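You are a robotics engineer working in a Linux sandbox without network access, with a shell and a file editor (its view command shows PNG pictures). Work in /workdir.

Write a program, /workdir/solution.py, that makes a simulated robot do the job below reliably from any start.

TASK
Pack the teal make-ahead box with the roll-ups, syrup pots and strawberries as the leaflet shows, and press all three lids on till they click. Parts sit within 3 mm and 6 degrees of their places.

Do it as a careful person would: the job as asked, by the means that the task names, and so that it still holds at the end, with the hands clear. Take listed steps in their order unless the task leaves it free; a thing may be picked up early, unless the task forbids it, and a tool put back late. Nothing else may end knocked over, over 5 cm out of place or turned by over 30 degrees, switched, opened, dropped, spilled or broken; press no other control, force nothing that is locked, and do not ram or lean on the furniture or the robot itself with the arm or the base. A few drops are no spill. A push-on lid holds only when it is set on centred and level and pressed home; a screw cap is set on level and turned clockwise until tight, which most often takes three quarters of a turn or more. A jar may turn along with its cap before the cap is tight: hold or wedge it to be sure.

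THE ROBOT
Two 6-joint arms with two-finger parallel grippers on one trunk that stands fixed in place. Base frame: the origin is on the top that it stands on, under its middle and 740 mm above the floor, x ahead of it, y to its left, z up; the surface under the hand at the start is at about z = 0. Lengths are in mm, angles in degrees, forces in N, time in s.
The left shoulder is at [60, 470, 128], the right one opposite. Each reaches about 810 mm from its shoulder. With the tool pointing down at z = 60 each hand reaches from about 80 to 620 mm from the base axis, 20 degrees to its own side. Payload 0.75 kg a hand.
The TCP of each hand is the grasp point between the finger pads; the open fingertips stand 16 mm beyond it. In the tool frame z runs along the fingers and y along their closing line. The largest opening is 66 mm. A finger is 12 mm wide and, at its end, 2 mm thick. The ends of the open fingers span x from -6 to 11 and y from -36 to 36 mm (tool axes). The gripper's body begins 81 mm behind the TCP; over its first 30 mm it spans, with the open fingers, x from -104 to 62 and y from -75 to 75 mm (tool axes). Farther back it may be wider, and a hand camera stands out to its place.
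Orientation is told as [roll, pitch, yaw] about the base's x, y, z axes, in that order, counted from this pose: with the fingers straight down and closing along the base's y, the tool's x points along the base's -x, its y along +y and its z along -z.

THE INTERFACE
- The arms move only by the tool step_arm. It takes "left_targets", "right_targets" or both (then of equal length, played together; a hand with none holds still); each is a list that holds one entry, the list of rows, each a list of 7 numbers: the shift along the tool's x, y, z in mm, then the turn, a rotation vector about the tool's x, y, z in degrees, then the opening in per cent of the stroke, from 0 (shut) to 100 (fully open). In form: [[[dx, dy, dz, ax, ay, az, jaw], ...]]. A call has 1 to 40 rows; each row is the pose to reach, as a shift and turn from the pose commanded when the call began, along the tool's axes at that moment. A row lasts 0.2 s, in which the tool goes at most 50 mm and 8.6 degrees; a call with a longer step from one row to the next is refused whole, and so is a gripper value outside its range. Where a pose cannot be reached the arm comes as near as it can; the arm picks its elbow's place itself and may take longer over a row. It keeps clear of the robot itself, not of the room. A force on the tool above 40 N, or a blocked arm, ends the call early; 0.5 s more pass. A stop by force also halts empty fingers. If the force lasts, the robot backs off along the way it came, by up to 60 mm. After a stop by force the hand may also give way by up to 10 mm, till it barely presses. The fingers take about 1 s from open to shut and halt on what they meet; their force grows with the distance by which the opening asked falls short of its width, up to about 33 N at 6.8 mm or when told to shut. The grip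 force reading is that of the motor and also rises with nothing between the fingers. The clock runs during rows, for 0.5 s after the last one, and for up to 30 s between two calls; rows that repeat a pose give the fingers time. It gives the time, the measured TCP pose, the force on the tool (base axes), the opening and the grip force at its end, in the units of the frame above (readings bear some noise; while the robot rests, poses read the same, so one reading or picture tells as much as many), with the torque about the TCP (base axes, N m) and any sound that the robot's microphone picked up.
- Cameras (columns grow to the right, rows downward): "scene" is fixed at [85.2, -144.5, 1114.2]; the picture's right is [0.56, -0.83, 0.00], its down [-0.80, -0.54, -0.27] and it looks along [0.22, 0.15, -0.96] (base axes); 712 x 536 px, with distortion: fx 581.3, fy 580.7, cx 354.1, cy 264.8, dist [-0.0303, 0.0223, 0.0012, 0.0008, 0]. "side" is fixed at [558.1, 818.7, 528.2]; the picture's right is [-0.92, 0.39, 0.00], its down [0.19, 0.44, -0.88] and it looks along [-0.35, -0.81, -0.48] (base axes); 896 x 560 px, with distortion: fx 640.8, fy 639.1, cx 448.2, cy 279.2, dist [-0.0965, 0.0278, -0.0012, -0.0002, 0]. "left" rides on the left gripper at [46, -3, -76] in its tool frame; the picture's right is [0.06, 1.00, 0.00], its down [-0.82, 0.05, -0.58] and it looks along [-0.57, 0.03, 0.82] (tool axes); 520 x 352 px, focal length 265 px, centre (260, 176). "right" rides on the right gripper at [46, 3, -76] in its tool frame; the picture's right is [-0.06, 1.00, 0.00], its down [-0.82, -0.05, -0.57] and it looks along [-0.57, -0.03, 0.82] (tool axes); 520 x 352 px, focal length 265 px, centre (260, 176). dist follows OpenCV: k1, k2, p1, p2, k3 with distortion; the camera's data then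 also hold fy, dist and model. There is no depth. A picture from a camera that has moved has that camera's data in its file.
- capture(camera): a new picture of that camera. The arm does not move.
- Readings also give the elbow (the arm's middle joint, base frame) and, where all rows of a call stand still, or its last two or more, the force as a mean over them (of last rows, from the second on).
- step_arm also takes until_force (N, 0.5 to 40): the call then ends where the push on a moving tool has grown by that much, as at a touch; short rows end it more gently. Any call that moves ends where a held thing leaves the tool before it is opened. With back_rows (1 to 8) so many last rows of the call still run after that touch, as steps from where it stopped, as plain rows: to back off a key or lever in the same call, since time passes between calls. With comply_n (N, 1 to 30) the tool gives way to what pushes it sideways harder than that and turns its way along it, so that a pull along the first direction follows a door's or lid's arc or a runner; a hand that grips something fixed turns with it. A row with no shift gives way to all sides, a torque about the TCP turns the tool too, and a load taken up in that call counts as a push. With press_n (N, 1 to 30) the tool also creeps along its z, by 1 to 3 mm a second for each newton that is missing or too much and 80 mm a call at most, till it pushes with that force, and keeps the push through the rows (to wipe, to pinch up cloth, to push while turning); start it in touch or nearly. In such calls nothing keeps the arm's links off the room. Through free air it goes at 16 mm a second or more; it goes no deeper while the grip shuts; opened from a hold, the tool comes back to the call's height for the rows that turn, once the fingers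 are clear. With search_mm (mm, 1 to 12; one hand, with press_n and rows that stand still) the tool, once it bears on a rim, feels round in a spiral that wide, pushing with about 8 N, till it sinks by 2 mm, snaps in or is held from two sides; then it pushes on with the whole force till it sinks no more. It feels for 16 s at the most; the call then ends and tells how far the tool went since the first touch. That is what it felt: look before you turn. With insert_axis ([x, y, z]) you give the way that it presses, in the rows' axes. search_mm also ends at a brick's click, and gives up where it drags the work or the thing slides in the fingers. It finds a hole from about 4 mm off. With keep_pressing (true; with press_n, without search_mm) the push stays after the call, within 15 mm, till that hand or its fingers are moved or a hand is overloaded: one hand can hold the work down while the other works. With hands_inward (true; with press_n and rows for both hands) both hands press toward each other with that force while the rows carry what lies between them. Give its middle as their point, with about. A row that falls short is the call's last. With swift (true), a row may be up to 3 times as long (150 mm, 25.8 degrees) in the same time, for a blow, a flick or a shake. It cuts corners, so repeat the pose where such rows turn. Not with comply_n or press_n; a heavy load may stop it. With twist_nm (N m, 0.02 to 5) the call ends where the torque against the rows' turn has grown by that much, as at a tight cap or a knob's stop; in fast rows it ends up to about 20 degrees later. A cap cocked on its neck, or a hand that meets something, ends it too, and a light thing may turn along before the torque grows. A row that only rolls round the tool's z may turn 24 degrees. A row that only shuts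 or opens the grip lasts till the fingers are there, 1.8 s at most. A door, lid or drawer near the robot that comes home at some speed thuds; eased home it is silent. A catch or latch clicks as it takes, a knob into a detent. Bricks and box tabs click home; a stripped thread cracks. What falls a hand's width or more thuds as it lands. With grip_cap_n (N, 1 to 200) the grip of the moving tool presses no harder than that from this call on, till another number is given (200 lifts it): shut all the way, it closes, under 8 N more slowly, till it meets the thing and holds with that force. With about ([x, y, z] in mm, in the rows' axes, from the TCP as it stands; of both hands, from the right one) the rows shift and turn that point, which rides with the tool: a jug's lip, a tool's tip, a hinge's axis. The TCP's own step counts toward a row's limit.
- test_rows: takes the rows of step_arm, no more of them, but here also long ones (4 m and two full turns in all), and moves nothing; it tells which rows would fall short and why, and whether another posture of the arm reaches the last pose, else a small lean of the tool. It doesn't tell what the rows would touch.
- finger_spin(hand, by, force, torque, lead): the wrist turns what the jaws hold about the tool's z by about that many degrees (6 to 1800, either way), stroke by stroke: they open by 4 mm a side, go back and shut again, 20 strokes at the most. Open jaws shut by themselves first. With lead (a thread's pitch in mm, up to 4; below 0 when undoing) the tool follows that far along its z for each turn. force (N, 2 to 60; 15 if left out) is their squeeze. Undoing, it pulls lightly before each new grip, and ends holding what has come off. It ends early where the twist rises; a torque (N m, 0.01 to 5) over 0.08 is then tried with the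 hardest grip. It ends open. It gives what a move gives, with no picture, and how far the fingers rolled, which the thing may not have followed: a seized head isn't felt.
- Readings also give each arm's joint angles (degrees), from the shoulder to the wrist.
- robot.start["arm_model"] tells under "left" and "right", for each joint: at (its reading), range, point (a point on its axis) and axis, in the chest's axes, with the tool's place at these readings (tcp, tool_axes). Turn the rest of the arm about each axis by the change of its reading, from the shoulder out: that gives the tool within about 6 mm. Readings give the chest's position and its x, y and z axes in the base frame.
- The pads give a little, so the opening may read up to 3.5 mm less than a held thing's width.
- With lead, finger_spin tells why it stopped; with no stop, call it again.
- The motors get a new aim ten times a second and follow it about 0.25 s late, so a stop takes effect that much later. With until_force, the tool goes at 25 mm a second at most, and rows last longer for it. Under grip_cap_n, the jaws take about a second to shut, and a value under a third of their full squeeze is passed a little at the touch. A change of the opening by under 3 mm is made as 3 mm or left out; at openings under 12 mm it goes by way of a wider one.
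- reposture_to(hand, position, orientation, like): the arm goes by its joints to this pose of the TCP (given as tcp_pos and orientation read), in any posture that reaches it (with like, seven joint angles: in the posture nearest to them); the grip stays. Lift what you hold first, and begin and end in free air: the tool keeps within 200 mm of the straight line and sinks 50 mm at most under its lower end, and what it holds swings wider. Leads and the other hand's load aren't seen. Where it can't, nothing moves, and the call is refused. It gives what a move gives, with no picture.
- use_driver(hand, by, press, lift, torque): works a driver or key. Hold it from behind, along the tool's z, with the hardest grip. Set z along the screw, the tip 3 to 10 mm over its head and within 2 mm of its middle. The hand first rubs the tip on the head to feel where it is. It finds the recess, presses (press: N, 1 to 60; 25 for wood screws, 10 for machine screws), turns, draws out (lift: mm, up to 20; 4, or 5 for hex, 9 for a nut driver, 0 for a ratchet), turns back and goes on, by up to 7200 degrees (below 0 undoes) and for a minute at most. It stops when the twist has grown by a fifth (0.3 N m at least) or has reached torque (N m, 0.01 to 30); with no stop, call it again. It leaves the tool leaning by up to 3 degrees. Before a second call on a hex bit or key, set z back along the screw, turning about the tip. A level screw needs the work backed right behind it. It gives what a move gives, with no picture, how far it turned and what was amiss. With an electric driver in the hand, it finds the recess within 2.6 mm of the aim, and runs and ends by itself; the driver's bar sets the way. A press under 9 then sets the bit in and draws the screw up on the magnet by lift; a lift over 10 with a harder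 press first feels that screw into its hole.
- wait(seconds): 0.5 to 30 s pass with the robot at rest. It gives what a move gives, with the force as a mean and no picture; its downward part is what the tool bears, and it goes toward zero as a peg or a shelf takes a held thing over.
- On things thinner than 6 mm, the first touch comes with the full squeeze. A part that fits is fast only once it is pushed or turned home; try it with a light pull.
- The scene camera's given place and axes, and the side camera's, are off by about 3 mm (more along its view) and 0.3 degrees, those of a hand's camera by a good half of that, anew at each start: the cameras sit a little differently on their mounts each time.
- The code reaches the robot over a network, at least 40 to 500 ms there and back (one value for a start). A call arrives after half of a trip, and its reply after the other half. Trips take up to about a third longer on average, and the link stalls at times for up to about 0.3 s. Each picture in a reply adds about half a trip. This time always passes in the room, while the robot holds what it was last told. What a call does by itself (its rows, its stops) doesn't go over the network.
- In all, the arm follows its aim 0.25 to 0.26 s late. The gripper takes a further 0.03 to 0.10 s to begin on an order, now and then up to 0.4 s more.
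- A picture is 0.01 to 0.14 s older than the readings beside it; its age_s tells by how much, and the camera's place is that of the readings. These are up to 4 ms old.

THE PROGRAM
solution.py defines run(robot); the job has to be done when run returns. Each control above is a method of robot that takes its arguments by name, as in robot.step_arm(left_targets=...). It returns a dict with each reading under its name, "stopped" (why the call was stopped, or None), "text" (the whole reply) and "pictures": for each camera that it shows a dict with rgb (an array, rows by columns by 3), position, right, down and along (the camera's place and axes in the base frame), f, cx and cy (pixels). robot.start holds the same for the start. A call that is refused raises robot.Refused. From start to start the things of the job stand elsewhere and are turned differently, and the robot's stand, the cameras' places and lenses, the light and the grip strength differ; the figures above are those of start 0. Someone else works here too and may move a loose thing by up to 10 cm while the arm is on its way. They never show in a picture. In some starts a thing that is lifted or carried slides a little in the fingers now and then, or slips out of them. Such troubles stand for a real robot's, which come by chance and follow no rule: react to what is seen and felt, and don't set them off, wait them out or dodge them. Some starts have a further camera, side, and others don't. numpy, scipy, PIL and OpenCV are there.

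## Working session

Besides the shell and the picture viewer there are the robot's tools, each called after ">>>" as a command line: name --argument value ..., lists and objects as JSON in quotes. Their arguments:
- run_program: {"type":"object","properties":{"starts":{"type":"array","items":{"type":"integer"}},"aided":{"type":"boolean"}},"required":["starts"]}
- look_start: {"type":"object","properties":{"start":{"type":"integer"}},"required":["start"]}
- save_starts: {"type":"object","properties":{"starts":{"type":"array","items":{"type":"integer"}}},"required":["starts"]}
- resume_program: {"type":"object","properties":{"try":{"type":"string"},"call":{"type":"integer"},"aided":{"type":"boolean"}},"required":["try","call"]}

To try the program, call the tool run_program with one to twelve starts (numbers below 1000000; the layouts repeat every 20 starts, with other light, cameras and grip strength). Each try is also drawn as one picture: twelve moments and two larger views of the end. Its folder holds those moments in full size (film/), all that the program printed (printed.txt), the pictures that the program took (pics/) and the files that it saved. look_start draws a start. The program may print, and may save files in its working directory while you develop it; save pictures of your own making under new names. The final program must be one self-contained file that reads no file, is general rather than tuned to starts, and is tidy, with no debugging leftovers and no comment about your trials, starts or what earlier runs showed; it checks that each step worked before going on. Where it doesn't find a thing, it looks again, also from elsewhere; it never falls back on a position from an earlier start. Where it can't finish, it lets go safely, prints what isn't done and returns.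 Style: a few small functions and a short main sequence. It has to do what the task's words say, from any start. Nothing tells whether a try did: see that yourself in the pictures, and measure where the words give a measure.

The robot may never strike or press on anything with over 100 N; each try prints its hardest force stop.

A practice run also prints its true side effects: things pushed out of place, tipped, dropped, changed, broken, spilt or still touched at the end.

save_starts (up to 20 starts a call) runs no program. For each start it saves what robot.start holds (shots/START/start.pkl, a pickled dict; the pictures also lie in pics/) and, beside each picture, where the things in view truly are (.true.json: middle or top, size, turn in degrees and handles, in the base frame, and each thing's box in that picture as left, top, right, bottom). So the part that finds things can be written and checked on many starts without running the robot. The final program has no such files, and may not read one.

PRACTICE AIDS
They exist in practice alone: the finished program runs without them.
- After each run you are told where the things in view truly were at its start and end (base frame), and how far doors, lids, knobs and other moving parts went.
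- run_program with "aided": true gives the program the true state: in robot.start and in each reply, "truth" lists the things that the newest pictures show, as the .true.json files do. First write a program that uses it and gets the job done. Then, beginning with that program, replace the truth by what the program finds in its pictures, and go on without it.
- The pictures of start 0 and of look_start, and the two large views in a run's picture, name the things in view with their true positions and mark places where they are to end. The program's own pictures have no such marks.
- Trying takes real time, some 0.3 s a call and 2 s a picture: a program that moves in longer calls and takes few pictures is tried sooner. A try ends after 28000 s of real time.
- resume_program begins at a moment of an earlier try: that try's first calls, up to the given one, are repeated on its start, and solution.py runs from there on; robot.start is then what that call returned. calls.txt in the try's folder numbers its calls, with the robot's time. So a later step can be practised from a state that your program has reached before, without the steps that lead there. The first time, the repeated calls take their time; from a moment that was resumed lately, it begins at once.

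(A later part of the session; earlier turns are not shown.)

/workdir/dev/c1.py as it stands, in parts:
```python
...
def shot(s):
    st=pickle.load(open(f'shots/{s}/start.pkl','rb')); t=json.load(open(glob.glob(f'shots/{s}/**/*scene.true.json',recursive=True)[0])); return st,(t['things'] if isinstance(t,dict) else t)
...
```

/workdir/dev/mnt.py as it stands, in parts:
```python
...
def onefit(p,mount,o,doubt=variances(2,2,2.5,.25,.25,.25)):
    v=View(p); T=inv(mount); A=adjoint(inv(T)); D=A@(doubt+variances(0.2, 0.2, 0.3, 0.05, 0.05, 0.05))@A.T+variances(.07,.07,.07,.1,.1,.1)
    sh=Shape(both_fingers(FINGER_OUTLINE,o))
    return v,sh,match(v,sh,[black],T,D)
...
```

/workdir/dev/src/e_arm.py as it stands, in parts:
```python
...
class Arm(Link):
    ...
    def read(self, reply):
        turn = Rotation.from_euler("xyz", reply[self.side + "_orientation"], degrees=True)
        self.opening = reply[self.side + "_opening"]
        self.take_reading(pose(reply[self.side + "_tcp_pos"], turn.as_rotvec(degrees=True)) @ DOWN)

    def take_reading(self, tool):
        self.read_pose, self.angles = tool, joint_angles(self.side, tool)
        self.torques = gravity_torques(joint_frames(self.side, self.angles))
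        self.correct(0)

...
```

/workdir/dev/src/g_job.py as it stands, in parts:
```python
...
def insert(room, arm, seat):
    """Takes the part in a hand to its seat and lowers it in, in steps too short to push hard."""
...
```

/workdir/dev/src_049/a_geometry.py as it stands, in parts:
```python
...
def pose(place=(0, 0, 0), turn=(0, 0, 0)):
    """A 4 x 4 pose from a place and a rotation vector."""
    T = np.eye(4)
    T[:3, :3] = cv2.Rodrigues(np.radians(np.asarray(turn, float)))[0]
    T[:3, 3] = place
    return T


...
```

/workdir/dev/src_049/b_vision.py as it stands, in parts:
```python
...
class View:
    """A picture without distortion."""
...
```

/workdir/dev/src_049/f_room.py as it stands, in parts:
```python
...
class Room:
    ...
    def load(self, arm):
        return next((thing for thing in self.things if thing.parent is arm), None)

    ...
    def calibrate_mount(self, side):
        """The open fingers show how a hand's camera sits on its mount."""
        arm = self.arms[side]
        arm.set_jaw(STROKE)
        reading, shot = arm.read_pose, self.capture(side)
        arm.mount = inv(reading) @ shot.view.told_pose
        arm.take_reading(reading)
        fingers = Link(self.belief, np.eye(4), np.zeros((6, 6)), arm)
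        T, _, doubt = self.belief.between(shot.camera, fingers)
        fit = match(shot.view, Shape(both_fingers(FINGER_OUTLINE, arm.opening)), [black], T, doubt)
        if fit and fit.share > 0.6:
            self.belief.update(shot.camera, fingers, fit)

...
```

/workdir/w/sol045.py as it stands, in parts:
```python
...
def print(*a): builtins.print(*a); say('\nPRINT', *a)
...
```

```bash
cd /workdir; cat dev/src/a_geometry.py dev/src/b_vision.py; cat dev/dbg.py
```

```text
"""Packs the make-ahead box as its leaflet shows and presses the three lids on.

The scene camera finds the things; the hand cameras measure them by matching
outlines of known shapes. The same pictures calibrate the arms, whose motor
readings are some degrees off. Lengths are in mm, angles in degrees.
"""
from collections import namedtuple
from contextlib import suppress
from dataclasses import dataclass
from functools import cached_property, lru_cache
from itertools import islice, product

import cv2
import numpy as np
from numpy.linalg import inv, norm
from scipy import ndimage
from scipy.linalg import block_diag
from scipy.signal import fftconvolve
from scipy.spatial import ConvexHull
from scipy.spatial.transform import Rotation


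# ---------------------------------------------------------------- geometry

def pose(place=(0, 0, 0), turn=(0, 0, 0)):
    """A 4 x 4 pose from a place and a rotation vector."""
    T = np.eye(4)
    T[:3, :3] = cv2.Rodrigues(np.radians(np.asarray(turn, float)))[0]
    T[:3, 3] = place
    return T


def level(x=0, y=0, z=0, yaw=0):
    return pose((x, y, z), (0, 0, yaw))


def twist(T):
    """The place and the rotation vector of a pose, as six numbers."""
    return np.r_[T[:3, 3], Rotation.from_matrix(T[:3, :3]).as_rotvec(degrees=True)]


def nudged(T, step):
    return T @ pose(step[:3], step[3:])


DOWN = pose(turn=(0, 180, 0))


def raised(T, height):
    return level(z=height) @ T


def adjoint(T):
    """Turns small steps of the frame T into steps of the frame that T is told in."""
    R = T[:3, :3]
    return np.block([[R, np.radians(np.cross(T[:3, 3], R, axisb=0, axisc=0))], [0 * R, R]])


def heading(T):
    return np.degrees(np.arctan2(T[1, 0], T[0, 0]))


def upright(T, z=None):
    """The level pose with the same place and heading, or else at this height."""
    return level(T[0, 3], T[1, 3], T[2, 3] if z is None else z, heading(T))


def apart(A, B):
    """The distance between two poses, seen from above."""
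    return norm(A[:2, 3] - B[:2, 3])


def wrap(angle, period=360):
    return (angle + period / 2) % period - period / 2


def carried(T, points):
    return np.asarray(points, float) @ T[:3, :3].T + T[:3, 3]


def variances(*spreads):
    return np.diag(np.square(np.array(spreads, float)))


def block(xs, ys, zs):
    return np.array([(x, y, z) for x in xs for y in ys for z in zs], float)


def lathe(profile, sides=32):
    """The corners of a round solid from its (radius, height) profile."""
    a = np.arange(sides) * 2 * np.pi / sides
    return np.vstack([np.c_[r * np.cos(a), r * np.sin(a), np.full(sides, z)] for r, z in profile])


def rounded(x, y, radius, profile, steps=3):
    """Copies of an (outset, height) profile round a rectangle with round corners."""
    out, z = np.array(profile, float).T
    loop = []
    for k, (sx, sy) in enumerate([(1, 1), (-1, 1), (-1, -1), (1, -1)]):
        for a in (k + np.linspace(0, 1, steps + 1)) * np.pi / 2:
            loop.append(np.c_[sx * (x - radius) + (radius + out) * np.cos(a),
                              sy * (y - radius) + (radius + out) * np.sin(a), z])
    return loop


def wall(loop):
    """The convex pieces between neighbouring profiles of a closed loop."""
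    return [np.r_[a, b] for a, b in zip(loop, loop[1:] + loop[:1]) if norm(a - b) > 1e-6]


class Shape:
    """A union of convex solids, with sample points along its edges."""

    def __init__(self, solids, spacing=3.0):
        hulls = [ConvexHull(points) for points in solids]
        self.corners = [h.points[h.vertices] for h in hulls]
        self.planes = [np.unique(h.equations.round(5), axis=0) for h in hulls]
        every = np.vstack(self.corners)
        self.bounds = block(*zip(every.min(0), every.max(0)))
        samples = []
        for k, hull in enumerate(hulls):
            rows = self._edge_samples(hull, spacing)
            for planes in self.planes[:k] + self.planes[k + 1:]:
                rows = rows[(rows[:, :3] @ planes[:, :3].T + planes[:, 3]).max(1) > 0.02]
            samples.append(rows)
        samples = np.vstack(samples)
        self.points, self.along, self.face_a, self.face_b = np.split(samples[:, :12], 4, axis=1)
        self.length, self.broad_a, self.broad_b = samples[:, 12], samples[:, 13] > 20, samples[:, 14] > 20
        self.sharp = (self.face_a * self.face_b).sum(1) < 0.6

    @staticmethod
    def _edge_samples(hull, spacing):
        rows, normals = [], hull.equations[:, :3]
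        for i, triangle in enumerate(hull.simplices):
            for corner, j in enumerate(hull.neighbors[i]):
                if j > i and normals[i] @ normals[j] < 0.9999:
                    a, b = hull.points[np.delete(triangle, corner)]
                    size = norm(b - a)
                    n = max(1, round(size / spacing))
                    breadths = norm(np.cross(hull.points[hull.simplices[[i, j]]] - a, b - a), axis=2).max(1) / size
                    rows += [[*(a + (b - a) * (m + 0.5) / n), *(b - a) / size,
                              *normals[i], *normals[j], size / n, *breadths] for m in range(n)]
        return np.array(rows)

    @staticmethod
    def _near(seen, rays, grow):
        """Which rays pass through the rectangle round these points of a camera's frame."""
        if seen[:, 2].min() < 5:
            return np.full(len(rays), seen[:, 2].max() > 5)
        flat, margin = seen[:, :2] / seen[:, 2:], (2 * abs(grow) + 0.1) / seen[:, 2].min()
        return ((rays[:, :2] > flat.min(0) - margin) & (rays[:, :2] < flat.max(0) + margin)).all(1)

    def depth(self, T, rays, grow=0.0):
        """How deep the rays (x, y, 1) of a camera go before they meet the shape at T."""
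        depth, back = np.full(len(rays), np.inf), inv(T)
        if not self._near(carried(T, self.bounds), rays, grow).any():
            return depth
        origin, ways = back[:3, 3], rays @ back[:3, :3].T
        for corners, planes in zip(self.corners, self.planes):
            near = self._near(carried(T, corners), rays, grow)
            if near.any():
                slope = ways[near] @ planes[:, :3].T + 1e-12
                t = -(planes[:, :3] @ origin + planes[:, 3] - grow) / slope
                enter, leave = np.where(slope < 0, t, 0).max(1), np.where(slope > 0, t, np.inf).min(1)
                depth[near] = np.minimum(depth[near], np.where(enter < leave, enter, np.inf))
        return depth

    def gap(self, points):
        """About how far the nearest of these points is from the shape, up to 15; negative inside."""
        low, high = self.bounds[0] - 15, self.bounds[-1] + 15
        points = points[((points > low) & (points < high)).all(1)]
        return min((points @ planes[:, :3].T + planes[:, 3]).max(1).min(initial=15) for planes in self.planes)


# ---------------------------------------------------------------- pictures

GRAZE = 0.3
WOOD = np.array([190, 152, 110])
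WOOD_RANGE = ((18, 46), (0.25, 0.58), (60, 252))
SHINE_RANGE = ((-99, 999), (-1, 0.28), (150, 999))


def in_range(image, bounds):
    """From 0 to 1: whether colours lie within soft bounds of hue, saturation and value."""
    hsv = cv2.cvtColor(image.astype(np.float32), cv2.COLOR_RGB2HSV)
    hsv[..., 0] = (hsv[..., 0] + 60) % 360 - 60
    low, high = np.array(bounds, float).T
    return np.clip(np.minimum(hsv - low, high - hsv) / (4, 0.12, 50) + 0.5, 0, 1).prod(-1)


class View:
    """A picture without distortion."""

    def __init__(self, picture):
        rgb = picture["rgb"]
        self.focal = picture["f"]
        self.centre = np.array([picture["cx"], picture["cy"]]) - 0.5
        if picture.get("dist") is not None:
            u, v = self.centre
            given = np.array([[self.focal, 0, u], [0, picture["fy"], v], [0, 0, 1]])
            ideal = np.array([[self.focal, 0, u], [0, self.focal, v], [0, 0, 1]])
            rgb = cv2.undistort(rgb, given, np.array(picture["dist"], float), None, ideal)
        self.image = cv2.GaussianBlur(rgb.astype(np.float32), (0, 0), 0.6)
        self.size = np.array(rgb.shape[1::-1])
        turn = Rotation.from_matrix(np.c_[picture["right"], picture["down"], picture["along"]])
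        self.told_pose = pose(picture["position"], turn.as_rotvec(degrees=True))

    def pixels(self, points):
        return points[..., :2] / points[..., 2:] * self.focal + self.centre

    def rays(self, pixels):
        return np.c_[(pixels - self.centre) / self.focal, np.ones(len(pixels))]

    def holds(self, pixels):
        return ((pixels > 3) & (pixels < self.size - 4)).all(-1)

    def colours(self, pixels):
        return cv2.remap(self.image, pixels.astype(np.float32), None, cv2.INTER_LINEAR,
                         borderMode=cv2.BORDER_REPLICATE)

    @cached_property
    def balance(self):
        """The gains that undo light and colour cast, with the table top as a white card."""
        wood = in_range(self.image, WOOD_RANGE) > 0.5
        return WOOD / np.median(self.image[wood], axis=0) if wood.mean() > 0.03 else 1


class Outline:
    """The edges of a shape that a view shows, given the shape's pose T in the camera."""

    def __init__(self, view, shape, T, covers=()):
        points, turn = carried(T, shape.points), T[:3, :3]
        rays = points @ turn / norm(points, axis=1, keepdims=True)
        a, b = -(shape.face_a * rays).sum(1), -(shape.face_b * rays).sum(1)
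        drawn = np.where(shape.sharp, (a > 0) | (b > 0), a * b < 0)
        # A broad face at a grazing angle mirrors what lies beyond it, so its far edge does not show.
        mirror = (np.maximum(a, b) < GRAZE) & np.where(a > b, shape.broad_a, shape.broad_b)
        i = np.flatnonzero(drawn & ~mirror & (points[:, 2] > 20))
        i = i[view.holds(view.pixels(points[i]))]
        for cover, place, grow in [*covers, (shape, T, -0.1)]:
            i = i[cover.depth(place, points[i] / points[i, 2:], grow) > points[i, 2] - 0.3]
        points, self.index = points[i], i
        self.pixels, self.play = view.pixels(points), 0.3 * view.focal / points[:, 2]
        step = view.pixels(points + 0.1 * shape.along[i] @ turn.T) - self.pixels + 1e-9
        self.tangent = step / norm(step, axis=1, keepdims=True)
        self.normal = self.tangent @ [[0, 1], [-1, 0]]
        inside = [np.isfinite(shape.depth(T, view.rays(self.pixels + s * self.normal))) for s in (0.6, -0.6)]
        self.normal[inside[0]] *= -1
        self.outer = inside[0] != inside[1]
        self.weight = np.minimum(10 * norm(step, axis=1) * shape.length[i], 6) * np.where(self.outer, 1, 0.3)
        pull = np.c_[self.normal, -(self.normal * points[:, :2]).sum(1) / points[:, 2]]
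        pull = pull * view.focal / points[:, 2:] @ turn
        self.slopes = np.c_[pull, np.radians(np.cross(shape.points[i], pull))]

    def evidence(self, view, tints, reach):
        """Where edges cross each sample's normal, and how much each looks like the shape's."""
        steps = np.arange(-2 * reach - 6, 2 * reach + 7) / 2
        line = self.pixels[:, None] + steps[:, None] * self.normal[:, None]
        strips = [view.colours(line + s * self.tangent[:, None]) for s in (-1, 0, 1)]
        colour = sum(strips) / 3
        scale = ndimage.uniform_filter1d(colour.mean(2), 9, axis=1) + 40
        change = norm(np.roll(colour, -1, 1) - np.roll(colour, 1, 1), axis=2) / scale
        sideways = norm(strips[2] - strips[0], axis=2) / scale / 2
        before, after = np.roll(change, 1, 1), np.roll(change, -1, 1)
        peak = (change > before) & (change >= after) & (abs(steps) <= reach)
        offset = steps + peak * 0.25 * (before - after) / np.minimum(before - 2 * change + after, -1e-6)
        hues = np.array([tint(colour) for tint in tints])
        drop = np.clip((np.roll(hues, 4, 2) - np.roll(hues, -4, 2)).max(0), -0.2, 0.8)
        likeness = np.where(self.outer[:, None], 0.2 + drop, 0.6)
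        return offset, peak * likeness * change ** 2 / (change ** 2 + 4 * sideways ** 2 + 0.04 ** 2)


def best_guess(outline, strength, doubt, reach):
    """The step of pose, among those that the doubt allows, that lays most samples on edges."""
    random = np.random.default_rng(0)
    rows, middle = np.arange(len(strength))[:, None], strength.shape[1] // 2
    mean, spread, firmness = np.zeros(6), doubt, inv(doubt)
    for blur in np.geomspace(max(reach / 5, 1.5), 0.8, 6):
        field = np.minimum(ndimage.gaussian_filter1d(strength, 2 * blur, axis=1) * 5 * blur, 1)
        guesses = random.multivariate_normal(mean, spread, 600, check_valid="ignore")
        columns = np.clip(np.rint(2 * outline.slopes @ guesses.T).astype(int) + middle, 0, 2 * middle)
        score = 0.1 * outline.weight @ field[rows, columns] - 0.5 * (guesses @ firmness * guesses).sum(1)
        best = guesses[np.argsort(score)[-30:]]
        mean, spread = best[-8:].mean(0), 1.5 * np.cov(best.T)
    return mean


Fit = namedtuple("Fit", "pose information pull share score length surprise")


def match(view, shape, tints, T, doubt, covers=()):
    """Lays a shape on its edges, starting from T with the covariance doubt.

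    Gives the pose, the information and the pull that the edges have on it, and how much
    they confirm of the silhouette (share) and of the whole length of edges in view (score);
    None if little is in view.
    """
    expected, firmness = T, inv(doubt)
    for stage in range(4):
        outline = Outline(view, shape, T, covers)
        if outline.weight.sum() < 25:
            return None
        J = outline.slopes
        if stage == 0:
            reach = int(np.clip(3 * np.sqrt(np.percentile((J @ doubt * J).sum(1), 80)), 3, 60))
            T = nudged(T, best_guess(outline, outline.evidence(view, tints, reach)[1], doubt, reach))
            continue
        offset, strength = outline.evidence(view, tints, 7)
        step, so_far = np.zeros(6), twist(inv(expected) @ T)
        for blur in np.geomspace(2.5 / stage, 0.6, 6):
            miss, width = offset - (J @ step)[:, None], np.hypot(blur, outline.play)
            vote = strength * np.exp(-0.5 * (miss / width[:, None]) ** 2)
            total = vote.sum(1)
            weight = outline.weight * total / (total + 0.15) / (15 * width ** 2)
            information = J.T @ (J * weight[:, None])
            pull = J.T @ (weight * (vote * miss).sum(1) / (total + 1e-9))
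            step += np.linalg.solve(information + firmness, pull - firmness @ (so_far + step))
        T = nudged(T, step)
    confirmed = np.minimum(total / np.where(outline.outer, 0.6, 0.45), 1)
    share, score = (np.average(confirmed, weights=outline.weight * k + 1e-6) for k in (outline.outer, 1))
    shift = twist(inv(expected) @ T)
    return Fit(T, information, firmness @ shift, share, score, outline.weight.sum(), shift @ firmness @ shift)


def dullness(view, shape, T):
    """How much of the top edge of a plate at T fails to shine white."""
    half, _, top = shape.bounds[-1]
    pixels = view.pixels(carried(T, block(np.linspace(6 - half, half - 6, 25), (-1.5, 0, 1.5), [top])))
    shine = in_range(view.colours(pixels.reshape(25, 3, 2)) * view.balance, SHINE_RANGE).max(1)
    return 1 - np.average(shine, weights=view.holds(pixels[1::3]) + 1e-6)


CELL = 2.5
TABLE = np.stack(np.meshgrid(np.arange(-40, 600, CELL), np.arange(-620, 660, CELL), indexing="ij"), -1)
OPEN_TABLE = (TABLE[..., 0] < 540) & (norm(TABLE, axis=2) > 130)


def footprint(solids, yaw):
    """A pattern that is positive under the solids and negative round them."""
    corners = [carried(level(yaw=yaw), solid)[:, 1::-1] / CELL for solid in solids]
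    half = int(abs(np.vstack(corners)).max()) + 7

    def filled(groups):
        mask = np.zeros((2 * half + 1, 2 * half + 1), np.uint8)
        for points in groups:
            cv2.fillConvexPoly(mask, cv2.convexHull(np.rint((points + half) * 8).astype(np.int32)), 1, shift=3)
        return mask

    inside, distance = filled(corners), ndimage.distance_transform_edt(1 - filled([np.vstack(corners)]))
    round_it = (distance > 1) & (distance < 5)
    return (inside / inside.sum() - round_it / round_it.sum()).astype(np.float32)


def roundness(plan, radius):
    """Up to 1: how much of a circle round each cell the edges of a picture follow."""
    slopes = cv2.Sobel(plan, -1, 1, 0) + 1j * cv2.Sobel(plan, -1, 0, 1)
    edges = (slopes ** 2).sum(-1)
    edges /= abs(edges) + (0.5 * plan.mean(-1) + 20) ** 2
    steps = np.arange(-12, 13) * CELL
    ways = steps + 1j * steps[:, None]
    ring = np.exp(-((abs(ways) - radius) / CELL) ** 2 - 2j * np.angle(ways))
    return fftconvolve(edges, ring / abs(ring).sum(), "same").real


def likely_places(view, camera, kind):
    """Where a kind of thing stands out in its colour or by its round rim: (x, y, yaw), the likeliest first."""
    solids = kind.solids[:kind.coloured]
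    corners = np.vstack(solids)
    likeness = np.max([in_range(view.image * view.balance, colour) for colour in kind.colours], axis=0)
    layers, plans = np.dstack([kind.tints[0](view.image), likeness]).astype(np.float32), []
    for z in [kind.top] if kind.rim else np.linspace(corners[:, 2].min(), corners[:, 2].max(), 5)[2:]:
        seen = carried(inv(camera), np.dstack([TABLE, np.full(TABLE.shape[:2], z + 3 - kind.bottom)]))
        pixels = view.pixels(np.maximum(seen, (-np.inf, -np.inf, 1))).astype(np.float32)
        plans.append(cv2.remap(layers, pixels, None, cv2.INTER_LINEAR, borderMode=cv2.BORDER_REPLICATE))
    plan = np.mean(plans, axis=0)
    yaws = [0] if len(kind.turns) > 2 else np.arange(0, 180, np.degrees(5 / abs(corners[:, :2]).max()))
    patterns = [footprint(solids, yaw) for yaw in yaws]
    coloured = plan[..., 1] * (view.holds(pixels) & OPEN_TABLE)
    scores = np.array([cv2.filter2D(coloured, -1, pattern.clip(0)) for pattern in patterns])
    if kind.rim:
        scores = (roundness(view.colours(pixels), kind.rim) - 0.4) * np.clip(2.5 * scores, 0, 1)
    else:
        scores *= [cv2.filter2D(plan.sum(-1), -1, pattern) for pattern in patterns]
    best, room = scores.max(0), max(13, int(np.ptp(corners[:, :2], axis=0).min() / CELL))
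    peaks = np.argwhere((best == ndimage.maximum_filter(best, room)) & (best > 0.04))
    peaks = sorted(map(tuple, peaks), key=lambda cell: -best[cell])
    return [(*TABLE[i, j], yaws[scores[:, i, j].argmax()]) for i, j in peaks]


# ================================================================ development only
import os, pickle, time, builtins, traceback
np.set_printoptions(precision=2, suppress=True, linewidth=200)
NAMES = {'make-ahead box': BOX, 'long divider': LONG, 'short divider': SHORT, 'roll-up rack': RACK, 'french toast roll-up': ROLL,
         'syrup pot': POT, 'syrup pot lid': CAP, 'garnish strawberry': BERRY, 'make-ahead box lid': LID}
DBG = dict(n=0, log=[], fits=[], truth=None, room=None, calls=0, reply=None)
LOGF = open(os.environ.get('TRACE', 'trace.txt'), 'w')
def say(*a, **k): builtins.print(*a, file=LOGF, **k); LOGF.flush()
def print(*a): builtins.print(*a); say('\nPRINT', *a)
def truth_of(r):
    t = r.get('truth')
    return None if t is None else (t['things'] if isinstance(t, dict) else t)
def true_pose(t):
    k = NAMES[t['name']]
    return level(t['centre'][0], t['centre'][1], t['centre'][2] - (k.top + k.bottom) / 2, t['yaw'])
def show(T): return '(%.1f %.1f %.1f | %.1f tilt %.1f)' % (*T[:3, 3], heading(T), np.degrees(np.arccos(min(1, abs(T[2, 2])))))
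def packed(r):
    r = dict(r); r['pictures'] = {n: {**p, 'rgb': cv2.imencode('.png', p['rgb'][:, :, ::-1])[1]} for n, p in r.get('pictures', {}).items()}
    return r
class Spy:
    def __init__(s, r): s.r = r; s.Refused = r.Refused; s.start = r.start; DBG['log'].append(dict(kind='start', r=packed(r.start)))
    def step_arm(s, **k):
        DBG['calls'] += 1; DBG['reply'] = r = s.r.step_arm(**k); DBG['log'].append(dict(kind='step', k=k, r=packed(r))); return r
    def capture(s, camera):
        DBG['calls'] += 1; r = s.r.capture(camera=camera); DBG['truth'] = truth_of(r); q = packed(r); DBG['pic'] = q['pictures'][camera]
        DBG['log'].append(dict(kind='capture', camera=camera, r=q)); return r
_send = Arm.send
def send(self, aims, **o):
    try: _send(self, aims, **o)
    finally:
        r = DBG['reply']; s = self.side
        extra = [l for l in r['text'].split('\n') if l and not l.startswith(('left_', 'right_', 'chest', 'clock', 'stops so far', 'left joints', 'right joints'))]
        say(f"\n  #{DBG['calls']} t={r['clock']:.0f} {s[0]} {show(self.pose)} o{self.opening} F{r[s + '_contact_force']} g{r[s + '_grasp_force']}", o or '', r['stopped'] or '', extra or '', end='')
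        DBG['log'].append(dict(kind='move', side=s, r={k: v for k, v in r.items() if k not in ('pictures', 'truth')}, aim=self.aim, way=self.way.copy(), pose=self.pose))
Arm.send = send
_move = Arm.move
def move(self, *goals, **o):
    _move(self, *goals, **o); say(' miss', self.miss(goals[-1]).round(1), end=''); DBG['log'][-1]['goal'] = goals[-1]; DBG['log'][-1]['opt'] = o
Arm.move = move
_measure = Room.measure
_fit = Room.fit
def fit(self, *a):
    f = _fit(self, *a); DBG.setdefault('each', []).append(f); return f
Room.fit = fit
def measure(self, shot, thing, slacks=()):
    DBG['each'] = []; before = thing.place(); ok = _measure(self, shot, thing, slacks)
    each = ' '.join('-' if f is None else '%.2f/%.2f/%.0f' % (f.share, f.score, f.surprise) for f in DBG['each'])
    if ok is not None or slacks or DBG['each'][0]: DBG['fits'].append((thing, ok, twist(inv(before) @ thing.place()), each if slacks or not ok else ''))
    return ok
Room.measure = measure
def record(self, name):
    cam = self.cameras[name]
    jpg = DBG['pic']['rgb']
    DBG['log'].append(dict(kind='look', n=DBG['n'], name=name, png=jpg, pic={k: v for k, v in DBG['pic'].items() if k != 'rgb'}, cam=cam.place(), truth=DBG['truth'],
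                           things=[(t.kind.name, t.place(), t.parent.side if isinstance(t.parent, Arm) else None, {f[0]: f[1] for f in DBG['fits']}.get(t)) for t in self.known()],
                           arms={s: (a.place(), a.opening, a.angles, a.errors, self.cameras[s].pose) for s, a in self.arms.items()}))
_look = Room.look
def look(self, name, *a, **k):
    DBG['fits'] = []; t0 = time.process_time(); lost = [t for t in a if not t.known]; out = _look(self, name, *a, **k); DBG['n'] += 1
    cam = self.cameras[name]; txt = []
    for thing, ok, d, focus in DBG['fits']:
        s = f"{thing.kind.name}{'' if ok else ' NO' if ok is not None else ' ??'}" + (f' <{focus}>' if focus else '')
        if abs(d).max() > 1.2: s += ' d' + str(d.round(1))
        c = [true_pose(t) for t in DBG['truth'] or [] if NAMES.get(t['name']) is thing.kind]
        if c and ok:
            P = thing.place(); T = min(c, key=lambda T: norm(T[:3, 3] - P[:3, 3])); e = P[:3, 3] - T[:3, 3]
            y = 0 if thing.kind.turns is ROUND else wrap(heading(P) - heading(T), 360 / len(thing.kind.turns))
            if abs(e).max() > 3 or abs(y) > 2.5: s += ' ERR(%.1f %.1f %.1f|%.1f)' % (*e, y)
        if s != thing.kind.name: txt.append(s)
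    txt += [f"SOUGHT {t.kind.name} {show(t.place()) if t.known else 'MISSING'}" for t in lost]
    say(f"\nLOOK {DBG['n']} #{DBG['calls']} {name} {time.process_time() - t0:.1f}s:", '; '.join(txt), end='')
    record(self, name)
    return out
Room.look = look
_cal = Room.calibrate_arm
def cal(self, arm):
    DBG['fits'] = []; scores = []; f0 = Room.fit
    def spy(s, *a): f = f0(s, *a); scores.append('-' if f is None else '%.2f/%.2f/%.0f' % (f.share, f.score, f.surprise)); return f
    Room.fit = spy
    try: ok = _cal(self, arm)
    finally: Room.fit = f0
    DBG['n'] += 1; say(f"\nLOOK {DBG['n']} #{DBG['calls']} {arm.side} 0s: CAL <{ok} {' '.join(scores)}>", end=''); record(self, arm.side)
    return ok
Room.calibrate_arm = cal
def _wrap(name):
    f = globals()[name]
    def g(*a, **k):
        say(f"\n-- {name}", *[x.kind.name for x in a if isinstance(x, (Seat, Thing))], *[x.side for x in a if isinstance(x, Arm)], end='')
        return f(*a, **k)
    globals()[name] = g
for _n in ('fill', 'approach', 'grasp', 'shift', 'carry', 'insert', 'let_go', 'press', 'recover'): _wrap(_n)
_lower = lower
def lower(room, arm, seat, turn, height):
    _lower(room, arm, seat, turn, height); say(' OFF', seat.offset().round(1), end='')
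_filled = Seat.filled
def filled(self, margin=0):
    ok = _filled(self, margin)
    if margin and ok: return ok
    say(f"\nCHECK {self.kind.name} {ok} offset {self.offset()} tries {self.tries} rel {twist(inv(self.place()) @ self.thing.place()).round(1)}", end='')
    B = [true_pose(t) for t in DBG['truth'] or [] if t['name'] == 'make-ahead box']
    c = [t for t in DBG['truth'] or [] if NAMES.get(t['name']) is self.kind]
    if B and c and self.base and self.tries:
        t = min(c, key=lambda t: norm(t['centre'] - self.thing.place()[:3, 3])); say(' TRUE in box', show(inv(B[0]) @ true_pose(t)), t['tilt'], end='')
    return ok
Seat.filled = filled
_run = run
def run(robot):
    try: _run(Spy(robot))
    except Exception: print(traceback.format_exc())
    finally: pickle.dump(DBG['log'], open(os.environ.get('LOG', 'log.pkl'), 'wb'))
```

```bash
cd /workdir; cat dev/mnt.py; echo ------; cat dev/mnt2.py; cat dev/ed.py; cat dev/mk.sh; ls runs | tail -30
```

```text
import sys; a=sys.argv[1:]; sys.argv=['x']; exec(open('/workdir/dev/lv.py').read().split("if __name__")[0])
def pic(p): return {**p,'rgb':cv2.imdecode(p['rgb'],1)[:,:,::-1].copy()}
def rp(r,s):
    turn = Rotation.from_euler("xyz", r[s + "_orientation"], degrees=True)
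    return pose(r[s + "_tcp_pos"], turn.as_rotvec(degrees=True)) @ DOWN
def cases(pats):
  done=set()
  for pat in pats:
    for f in sorted(glob.glob(f'/workdir/runs/{pat}*/log.pkl')):
        run=f.split('/')[-2]
        if run.split('start')[1] in done: continue
        done.add(run.split('start')[1])
        log=pickle.load(open(f,'rb')); last={}; caps={'left':[],'right':[]}; L=[l for l in log if l['kind']=='look']
        for l in log:
            if l['kind']=='step':
                for s in caps: last[s]=l['r']
            elif l['kind']=='capture' and l['camera']!='scene' and len(caps[l['camera']])<8:
                s=l['camera']; caps[s].append((pic(l['r']['pictures'][s]),rp(last[s],s),last[s][s+'_opening']))
        for s in caps: yield run,s,caps[s],L[-1]['arms'][s][4],pic(log[0]['r']['pictures'][s])
def onefit(p,mount,o,doubt=variances(2,2,2.5,.25,.25,.25)):
    v=View(p); T=inv(mount); A=adjoint(inv(T)); D=A@(doubt+variances(0.2, 0.2, 0.3, 0.05, 0.05, 0.05))@A.T+variances(.07,.07,.07,.1,.1,.1)
    sh=Shape(both_fingers(FINGER_OUTLINE,o))
    return v,sh,match(v,sh,[black],T,D)
if __name__=='__main__':
  out=[]
  for run,s,caps,end,p0 in cases(a):
    mount=inv(caps[0][1])@View(caps[0][0]).told_pose
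    fits=[onefit(p,mount,o)[2] for p,_,o in caps[:6]]
    out.append((run,s,caps[:6],mount,end,p0))
    d=[inv(f.pose)[:3,3]-mount[:3,3] for f in fits]
    med=np.median(d,axis=0)
    print(run,s,'med',med.round(1),'end',(end[:3,3]-mount[:3,3]).round(1),' '.join('%.2f/%.0f:%.1f'%(f.share,f.surprise,norm(x-med)) for f,x in zip(fits,d)), '  <<<<' if norm(d[0]-med)>1.2 else '')
  pickle.dump(out,open('/workdir/w/mnt.pkl','wb'))
------
import sys; sys.argv=['x']; exec(open('/workdir/dev/mnt.py').read().split("if __name__=='__main__'")[0])
D=pickle.load(open('/workdir/w/mnt.pkl','rb'))
rng=np.random.default_rng(1)
import collections
res=collections.defaultdict(list)
for run,s,caps,mount,end,p0 in D:
    fits=[onefit(p,mount,o)[2] for p,_,o in caps]
    med=np.median([inv(f.pose)[:3,3] for f in fits],axis=0); true=mount.copy(); true[:3,3]=med
    for trial in range(3):
        start=mount if trial==0 else pose(rng.normal(size=3)*(2.2,2.2,2.7))@true
        p,_,o=caps[0]
        allf={}
        for k in (0.5,1,2,4):
            f=onefit(p,start,o,variances(2,2,2.5,.25,.25,.25)*np.diag([k,k,k,1,1,1]))[2]; allf[k]=f
            res[k].append(norm(inv(f.pose)[:3,3]-med))
        best=max(allf.values(),key=lambda f:f.score); res['best'].append(norm(inv(best.pose)[:3,3]-med))
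        if max(res[k][-1] for k in allf)>1.2: print(run,s,trial,(start[:3,3]-med).round(1),[(k,round(f.share,2),round(f.score,2),round(f.surprise),round(res[k][-1],1)) for k,f in allf.items()])
for k,v in res.items(): print(k,(np.array(v)>1.2).sum(),len(v))
def sub(f,a,b,n=1):
    import glob
    p=glob.glob('/workdir/dev/src/'+f+'*')[0] if not f.endswith('dbg.py') else '/workdir/dev/dbg.py'
    s=open(p).read(); assert s.count(a)>=1,(f,a[:80]); assert n==0 or s.count(a)==1,('many',f,a[:80]); open(p,'w').write(s.replace(a,b))
def cut(f,a,b,new):
    """replace from the text a up to (not including) the text b"""
    import glob
    p=glob.glob('/workdir/dev/src/'+f+'*')[0]; s=open(p).read(); i=s.index(a); j=s.index(b,i) if b else len(s); open(p,'w').write(s[:i]+new+s[j:])
#!/bin/bash
cd /workdir; cat dev/src/*.py dev/dbg.py > solution.py && cd w && python3 -c "import sys; sys.path.insert(0,'..'); import solution" && awk 'length>120{print FILENAME": "FNR}' ../dev/src/*.py
047_start5
047_start6
047_start7
047_start8
047_start9
048_start9
049_start126
049_start127
049_start128
049_start129
049_start131
049_start134
049_start135
049_start136
049_start137
049_start138
049_start139
049_start142
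050_start127
050_start128
050_start130
050_start132
050_start133
050_start135
050_start140
050_start141
050_start143
050_start144
050_start145
050_start146
```

```bash
cd /workdir; cat > dev/mnt3.py <<'E'
import sys; sys.argv=['x']; exec(open('/workdir/dev/mnt.py').read().split("if __name__=='__main__'")[0])
D=pickle.load(open('/workdir/w/mnt.pkl','rb'))
rng=np.random.default_rng(1)
E=[];S=[];U=[];P=[]
for run,s,caps,mount,end,p0 in D:
    fits=[onefit(p,mount,o)[2] for p,_,o in caps]
    med=np.median([inv(f.pose)[:3,3] for f in fits],axis=0); true=mount.copy(); true[:3,3]=med
    E.append([norm(inv(f.pose)[:3,3]-med) for f in fits]); S.append([f.share for f in fits]); U.append([f.surprise for f in fits])
    for trial in range(2):
        start=pose(rng.normal(size=3)*(2.2,2.2,2.7))@true
        P.append([norm(inv(onefit(p,start,o)[2].pose)[:3,3]-med) for p,_,o in caps])
E,S,U,P=map(np.array,(E,S,U,P))
print('bad',(E>1.2).sum(0),'max',E.max(0).round(1),'mean',E.mean(0).round(2)); print('share min',S.min(0).round(2),S.mean(0).round(2)); print('surp max',U.max(0).round(1)); print('perturbed bad',(P>1.2).sum(0),len(P))
E
time python3 dev/mnt3.py
```

```text
bad [1 1 4 3 0 0] max [10.7  8.9 10.8 10.6  0.4  0.5] mean [0.19 0.21 0.44 0.35 0.11 0.12]
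share min [0.64 0.55 0.61 0.59 0.6  0.64] [0.89 0.84 0.83 0.84 0.86 0.86]
surp max [13.9  6.1 12.6 11.4  5.9  5.7]
perturbed bad [1 1 9 5 1 1] 216
real	0m43.960s
user	0m41.384s
sys	0m2.518s
```

```bash
cd /workdir; cat > dev/mnt4.py <<'E'
import sys; sys.argv=['x']; exec(open('/workdir/dev/mnt.py').read().split("if __name__=='__main__'")[0])
D=pickle.load(open('/workdir/w/mnt.pkl','rb'))
rng=np.random.default_rng(1)
import collections
R=collections.defaultdict(list); tiles=[]
for n,(run,s,caps,mount,end,p0) in enumerate(D):
    fits=[onefit(p,mount,o)[2] for p,_,o in caps]
    med=np.median([inv(f.pose)[:3,3] for f in fits],axis=0); true=mount.copy(); true[:3,3]=med
    o=caps[1][2]
    ims={'mean4':np.mean([c[0]['rgb'] for c in caps[1:5]],0),'max4':np.max([c[0]['rgb'] for c in caps[1:5]],0),'mean2':np.mean([p0['rgb'],caps[0][0]['rgb']],0),'max2':np.max([p0['rgb'],caps[0][0]['rgb']],0)}
    if n in (0,1): tiles.append(np.hstack([ims[k].astype(np.uint8) for k in ('mean4','max4','max2')]))
    for trial in range(3):
        start=mount if trial==0 else pose(rng.normal(size=3)*(2.2,2.2,2.7))@true
        for k,im in ims.items():
            f=onefit({**caps[1][0],'rgb':im},start,o)[2]
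            R[k].append([*(inv(f.pose)[:3,3]-med),f.share,f.surprise])
for k,v in R.items():
    v=np.array(v); e=norm(v[:,:3],axis=1); print(k,'bad',(e>1.2).sum(),len(e),'mean',v[e<1.2,:3].mean(0).round(2),'sd',v[e<1.2,:3].std(0).round(2),'share',v[:,3].min().round(2),v[:,3].mean().round(2))
cv2.imwrite('/workdir/w/s.png',np.vstack(tiles)[:,:,::-1])
E
time python3 dev/mnt4.py
```

```text
mean4 bad 1 324 mean [-0.02  0.02  0.04] sd [0.04 0.08 0.11] share 0.53 0.93
max4 bad 6 324 mean [ 0.01 -0.01  0.03] sd [0.04 0.09 0.12] share 0.63 0.9
mean2 bad 0 324 mean [ 0.   -0.01  0.03] sd [0.04 0.09 0.11] share 0.69 0.95
max2 bad 3 324 mean [ 0.03 -0.02  0.01] sd [0.05 0.09 0.15] share 0.46 0.94
real	0m40.144s
user	0m39.563s
sys	0m0.497s
```

View /workdir/w/s.png

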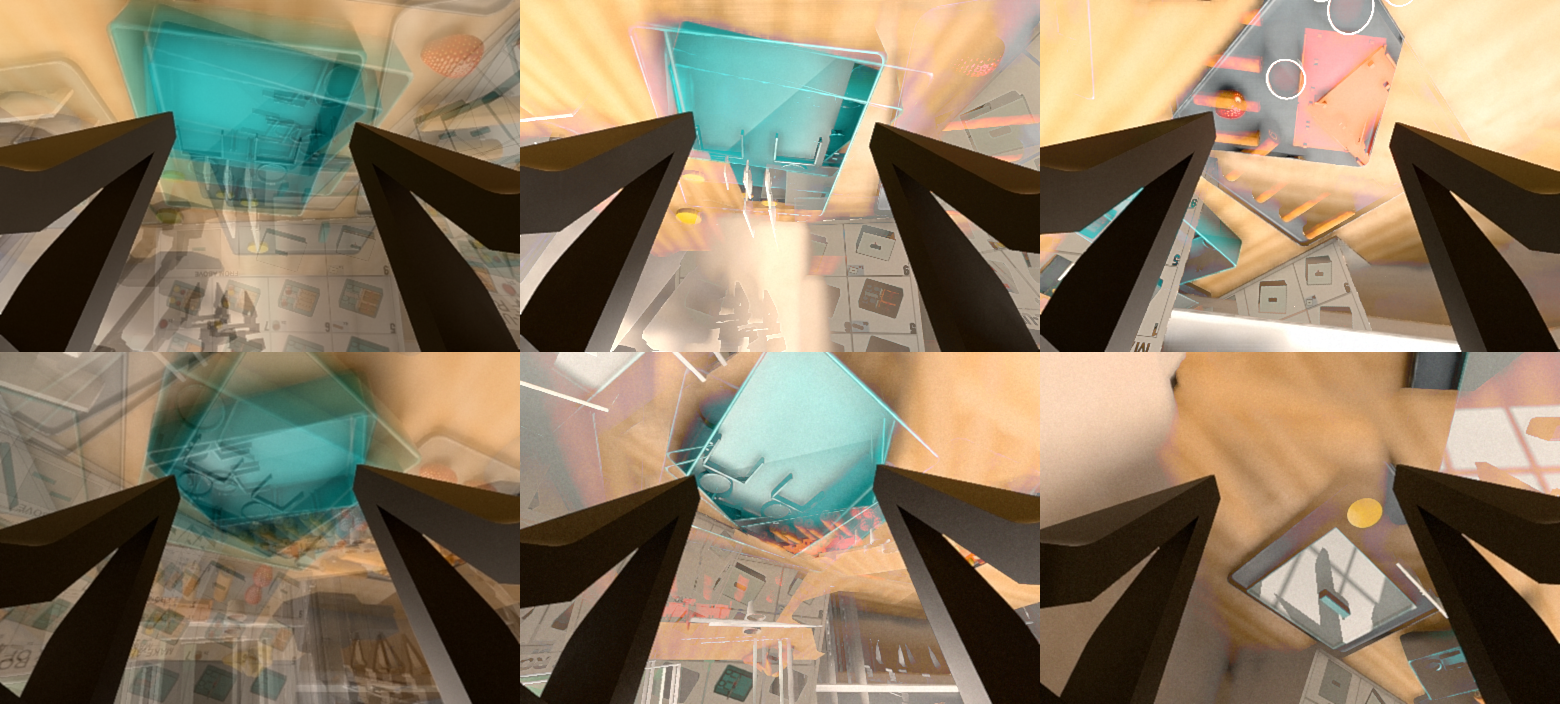

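```bash
cd /workdir; cp -r dev/src dev/src_050; python3 - <<'E'
import sys; sys.path.insert(0,'/workdir/dev'); from ed import *
sub('f','''        """The open fingers show how a hand's camera sits on its mount."""
''','''        """The open fingers show how a hand's camera sits on its mount; two pictures blur each other's background."""
''')
sub('f','''        arm.take_reading(reading)
        fingers =''','''        arm.take_reading(reading)
        shot.view.image = (shot.view.image + View(self.robot.start["pictures"][side]).image) / 2
        fingers =''')
E
dev/mk.sh; cat dev/exp_berry.py; cat dev/bst.py; cat dev/berrytrue.py
```

```text
def true_berry(thing):
    c = [t for t in DBG['truth'] or [] if t['name'] == 'garnish strawberry']
    return min(c, key=lambda t: norm(t['centre'] - thing.place()[:3, 3]))


def run(robot):
    import random
    robot = Spy(robot); room = Room(robot); arm = room.arms['left']
    for a in room.arms.values():
        a.park(); room.calibrate_mount(a.side)
    room.look('scene', *room.things)
    calibrate(room, arm)
    berries = [t for t in room.things if t.kind is BERRY]
    for b in berries: spot(room, b, b.place()[:3, 3])
    b = min(berries, key=lambda t: t.place()[1, 3]); seat = Seat(BERRY, None, b.place(), 9, thing=b)
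    rnd = random.Random(int(robot.start['left_tcp_pos'][0] * 1000)); home = upright(b.place()); last = None
    trials = [(phi, h) for phi in (-12, -8, -5, -2, 0, 4, 8, 12, 16, 20, 25) for h in (0.3, 2, 3.6)]; rnd.shuffle(trials)
    grips = BERRY.grips([(0, 0, 0)]); grip = min(grips, key=lambda g: abs(joint_angles('left', home @ g)[5]))
    t0 = time.time()
    while trials and time.time() - t0 < 800:
        try:
            find(room, b); arm.jaw = STROKE
            arm.travel(above(b, grip, 60), 50); room.look('left', b); room.look('left', b) if last is None else 0
            t = true_berry(b)
            if last: print('RES', *last[:4], '->', t['tilt'], 'true moved', (inv(last[4])[:3, :3] @ (np.array(t['centre']) - last[5])).round(0), 'dyaw', wrap(t['yaw'] - last[6]), 'seen', twist(inv(last[4]) @ b.place())[[0, 1, 5]].round(1))
            if not b.known: last = None; continue
            P = upright(b.place())
            if t['tilt'] < 4: phi, h = trials.pop(); kind = 'test'
            elif abs(t['tilt'] - 29) < 3:
                phi, h, kind = 29, 1, 'undo'; P = level(*P[:3, 3], t['yaw'])
            else:
                phi, h, kind = -t['tilt'], 1, 'other'; P = level(*P[:3, 3], t['yaw'])
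                if last and last[0] == 'other' : phi = -np.sign(last[1]) * t['tilt']
                if abs(phi) > 45: print('too far', t); break
            lean = pose((0, 0, 15)) @ pose(turn=(phi / 2, 0, 0)) @ pose((0, 0, -15))
            pick = P @ pose((0, 0, 8)) @ pose(turn=(-phi / 2, 0, 0)) @ pose((0, 0, -8)) @ grip
            arm.set_jaw(56); arm.move(backed(pick, 40), pace=10); arm.move(pick, pace=5); arm.settle(pick)
            arm.set_jaw(0, grip_cap_n=5); rel = inv(P) @ arm.pose
            arm.move(raised(arm.pose, 8), pace=4, touch=True)
            goal = home @ pose((0, 0, 15 + h)) @ pose(turn=(phi, 0, 0)) @ pose((0, 0, -15))
            arm.move(raised(goal @ rel, 7), pace=4); room.capture('left'); t2 = true_berry(b)
            arm.move(goal @ rel, pace=2, touch=True); room.capture('left'); t3 = true_berry(b)
            last = (kind, phi, h, 'held tilt %s %s z %s' % (t2['tilt'], t3['tilt'], t3['centre'][2]), home, np.array(t3['centre']), t3['yaw'])
            arm.set_jaw(47); b.rest(home, BERRY.doubt(2, .5, .5)); arm.move(backed(arm.pose, 50), pace=8)
        except Setback as e:
            print('Setback', e); last = None; arm.set_jaw(60); arm.draw_back(50); b.lose()
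import sys,glob,pickle,re
import numpy as np
for pat in sys.argv[1:]:
  for f in sorted(glob.glob(f'/workdir/runs/{pat}*/log.pkl')):
    run=f.split('/')[-2]
    log=pickle.load(open(f,'rb')); tr=open(f.replace('log.pkl','trace.txt')).read().split('\n')
    ctx={}; last=''; kind=''
    for l in tr:
        if l.startswith('-- ') : last=l[3:]
        m=re.match(r'LOOK (\d+)',l)
        if m: ctx[int(m.group(1))]=last
    prev=set(); ev=[]
    for l in log:
        if l['kind']!='look' or not l['truth']: continue
        B=[t for t in l['truth'] if t['name']=='garnish strawberry']
        for t in B:
            if t['tilt']>=8:
                key=(round(t['centre'][0]/12),round(t['centre'][1]/12),round(t['tilt']/8))
                if key not in prev: ev.append('%d[%s](%d,%d,%d|y%d t%d)'%(l['n'],ctx.get(l['n'],'')[:14],*t['centre'],t['yaw'],t['tilt']))
                prev.add(key)
    if ev: print(run,' '.join(ev[:7]))
"""berrytrue.py RUN from to : true berries in the box frame at each look"""
import sys
exec(open('/workdir/dev/lv.py').read().split("if __name__")[0])
L=looks(sys.argv[1])
for n in range(int(sys.argv[2]),int(sys.argv[3])+1):
    if n not in L: continue
    l=L[n]; T=l['truth'] or []
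    b=[t for t in T if t['name']=='make-ahead box']
    if b: B=inv(level(*b[0]['centre'][:2],0,b[0]['yaw'])); by=b[0]['yaw']
    held=[t[0]+':'+t[2] for t in l['things'] if t[2]]
    print(n,l['name'],held,[('%.1f %.1f %.0f'%tuple(carried(B,t['centre'])),round(wrap(t['yaw']-by)),t['tilt'],t['size']) for t in T if 'strawberry' in t['name']])
```

```bash
cd /workdir; python3 dev/bst.py 047 049 050 2>&1 | cut -c1-220 | head -80
```

```text
047_start0 193[recover](225,-20,20|y10 t39) 201[approach straw](226,-30,20|y4 t30) 216[recover](132,-21,20|y7 t45) 222[recover](133,-31,20|y0 t39) 222[recover](229,-35,20|y-1 t29) 232[grasp strawber](132,-29,36|y0 t33) 2
047_start1 188[recover](214,-38,32|y-73 t83) 204[grasp strawber](214,-42,58|y-68 t84) 205[approach straw](257,191,22|y100 t68) 211[grasp strawber](259,188,49|y100 t68) 212[grasp strawber](247,-34,118|y-14 t65) 214[recove
047_start2 177[recover](236,35,21|y0 t21) 183[grasp strawber](241,39,21|y-11 t16) 202[recover](140,37,20|y1 t14) 221[grasp strawber](157,34,108|y3 t8)
047_start3 177[recover](241,-26,20|y4 t29) 192[recover](237,-26,20|y2 t39) 225[approach straw](242,188,21|y-131 t39) 231[carry strawber](241,-35,32|y-18 t35) 235[approach straw](240,-36,20|y-19 t39) 244[recover](152,-17,
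047_start4 179[recover](239,-38,21|y-1 t23) 206[recover](143,-37,20|y-3 t27) 237[approach straw](248,270,20|y-100 t39) 240[grasp strawber](248,272,45|y-100 t39) 241[grasp strawber](140,-34,116|y-18 t35) 243[recover](146,
047_start5 182[recover](257,-29,18|y-91 t108) 198[approach straw](256,188,17|y-88 t115) 201[grasp strawber](258,191,42|y-89 t115) 202[grasp strawber](239,-23,112|y6 t119) 204[recover](242,-19,15|y-24 t140) 222[carry stra
047_start6 194[recover](244,-37,20|y-22 t39) 200[recover](248,-36,20|y-16 t39) 212[grasp strawber](247,-33,21|y-19 t35) 223[recover](151,-39,21|y-6 t24) 229[grasp strawber](152,-34,22|y-12 t20) 231[approach straw](151,-3
047_start7 175[recover](238,38,20|y42 t62) 182[approach straw](235,285,19|y-99 t104) 186[grasp strawber](250,46,114|y-34 t101) 188[recover](250,45,21|y-37 t99) 199[approach straw](241,280,20|y-98 t90) 203[carry strawber]
047_start8 196[recover](236,-22,20|y-4 t18) 214[grasp strawber](240,-26,21|y-7 t29) 216[recover](232,-31,20|y-12 t18) 222[grasp strawber](234,-26,23|y-5 t21) 224[approach straw](233,-28,20|y-7 t18) 233[recover](133,-27,2
047_start9 187[recover](230,46,23|y-1 t20) 193[grasp strawber](231,44,43|y-6 t25) 194[approach straw](234,367,20|y-102 t39) 194[approach straw](250,290,22|y-86 t18) 198[grasp strawber](242,45,115|y6 t20) 200[recover](242
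049_start126 198[approach straw](242,-29,20|y-1 t18) 213[grasp strawber](247,-33,23|y-1 t20) 215[approach straw](245,-30,20|y-1 t29) 219[grasp strawber](247,-33,23|y-2 t33) 221[approach straw](246,-35,20|y-5 t29)
049_start128 200[approach straw](215,174,198|y-5 t36) 200[approach straw](301,146,202|y-6 t60) 203[recover](321,526,32|y155 t140) 225[approach straw](317,537,28|y-172 t105)
049_start129 205[recover](147,128,38|y86 t139) 212[approach straw](328,425,15|y-113 t142) 215[grasp strawber](329,426,40|y-113 t142) 216[carry strawber](142,51,112|y-24 t142)
049_start131 176[carry strawber](239,-20,116|y-1 t8)
049_start135 251[approach straw](141,-27,21|y-2 t25) 261[approach straw](139,-26,20|y-14 t39) 265[grasp strawber](143,-22,23|y-17 t35)
049_start139 175[carry strawber](235,-34,34|y-2 t10)
049_start142 190[approach straw](232,34,20|y-12 t39) 194[grasp strawber](233,40,22|y-19 t35) 196[approach straw](234,39,20|y-19 t39) 209[approach straw](232,44,20|y-17 t39)
050_start135 221[approach straw](235,-26,21|y-4 t26) 227[approach straw](232,-26,20|y-16 t39) 231[grasp strawber](236,-18,24|y-23 t36) 233[approach straw](234,-20,20|y-22 t39) 246[approach straw](235,-17,20|y-22 t39)
050_start143 193[approach straw](237,-31,20|y3 t18) 232[approach box l](238,-30,20|y-2 t18)
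050_start144 190[approach straw](272,187,21|y-104 t29) 197[carry strawber](142,-21,116|y13 t31)
```

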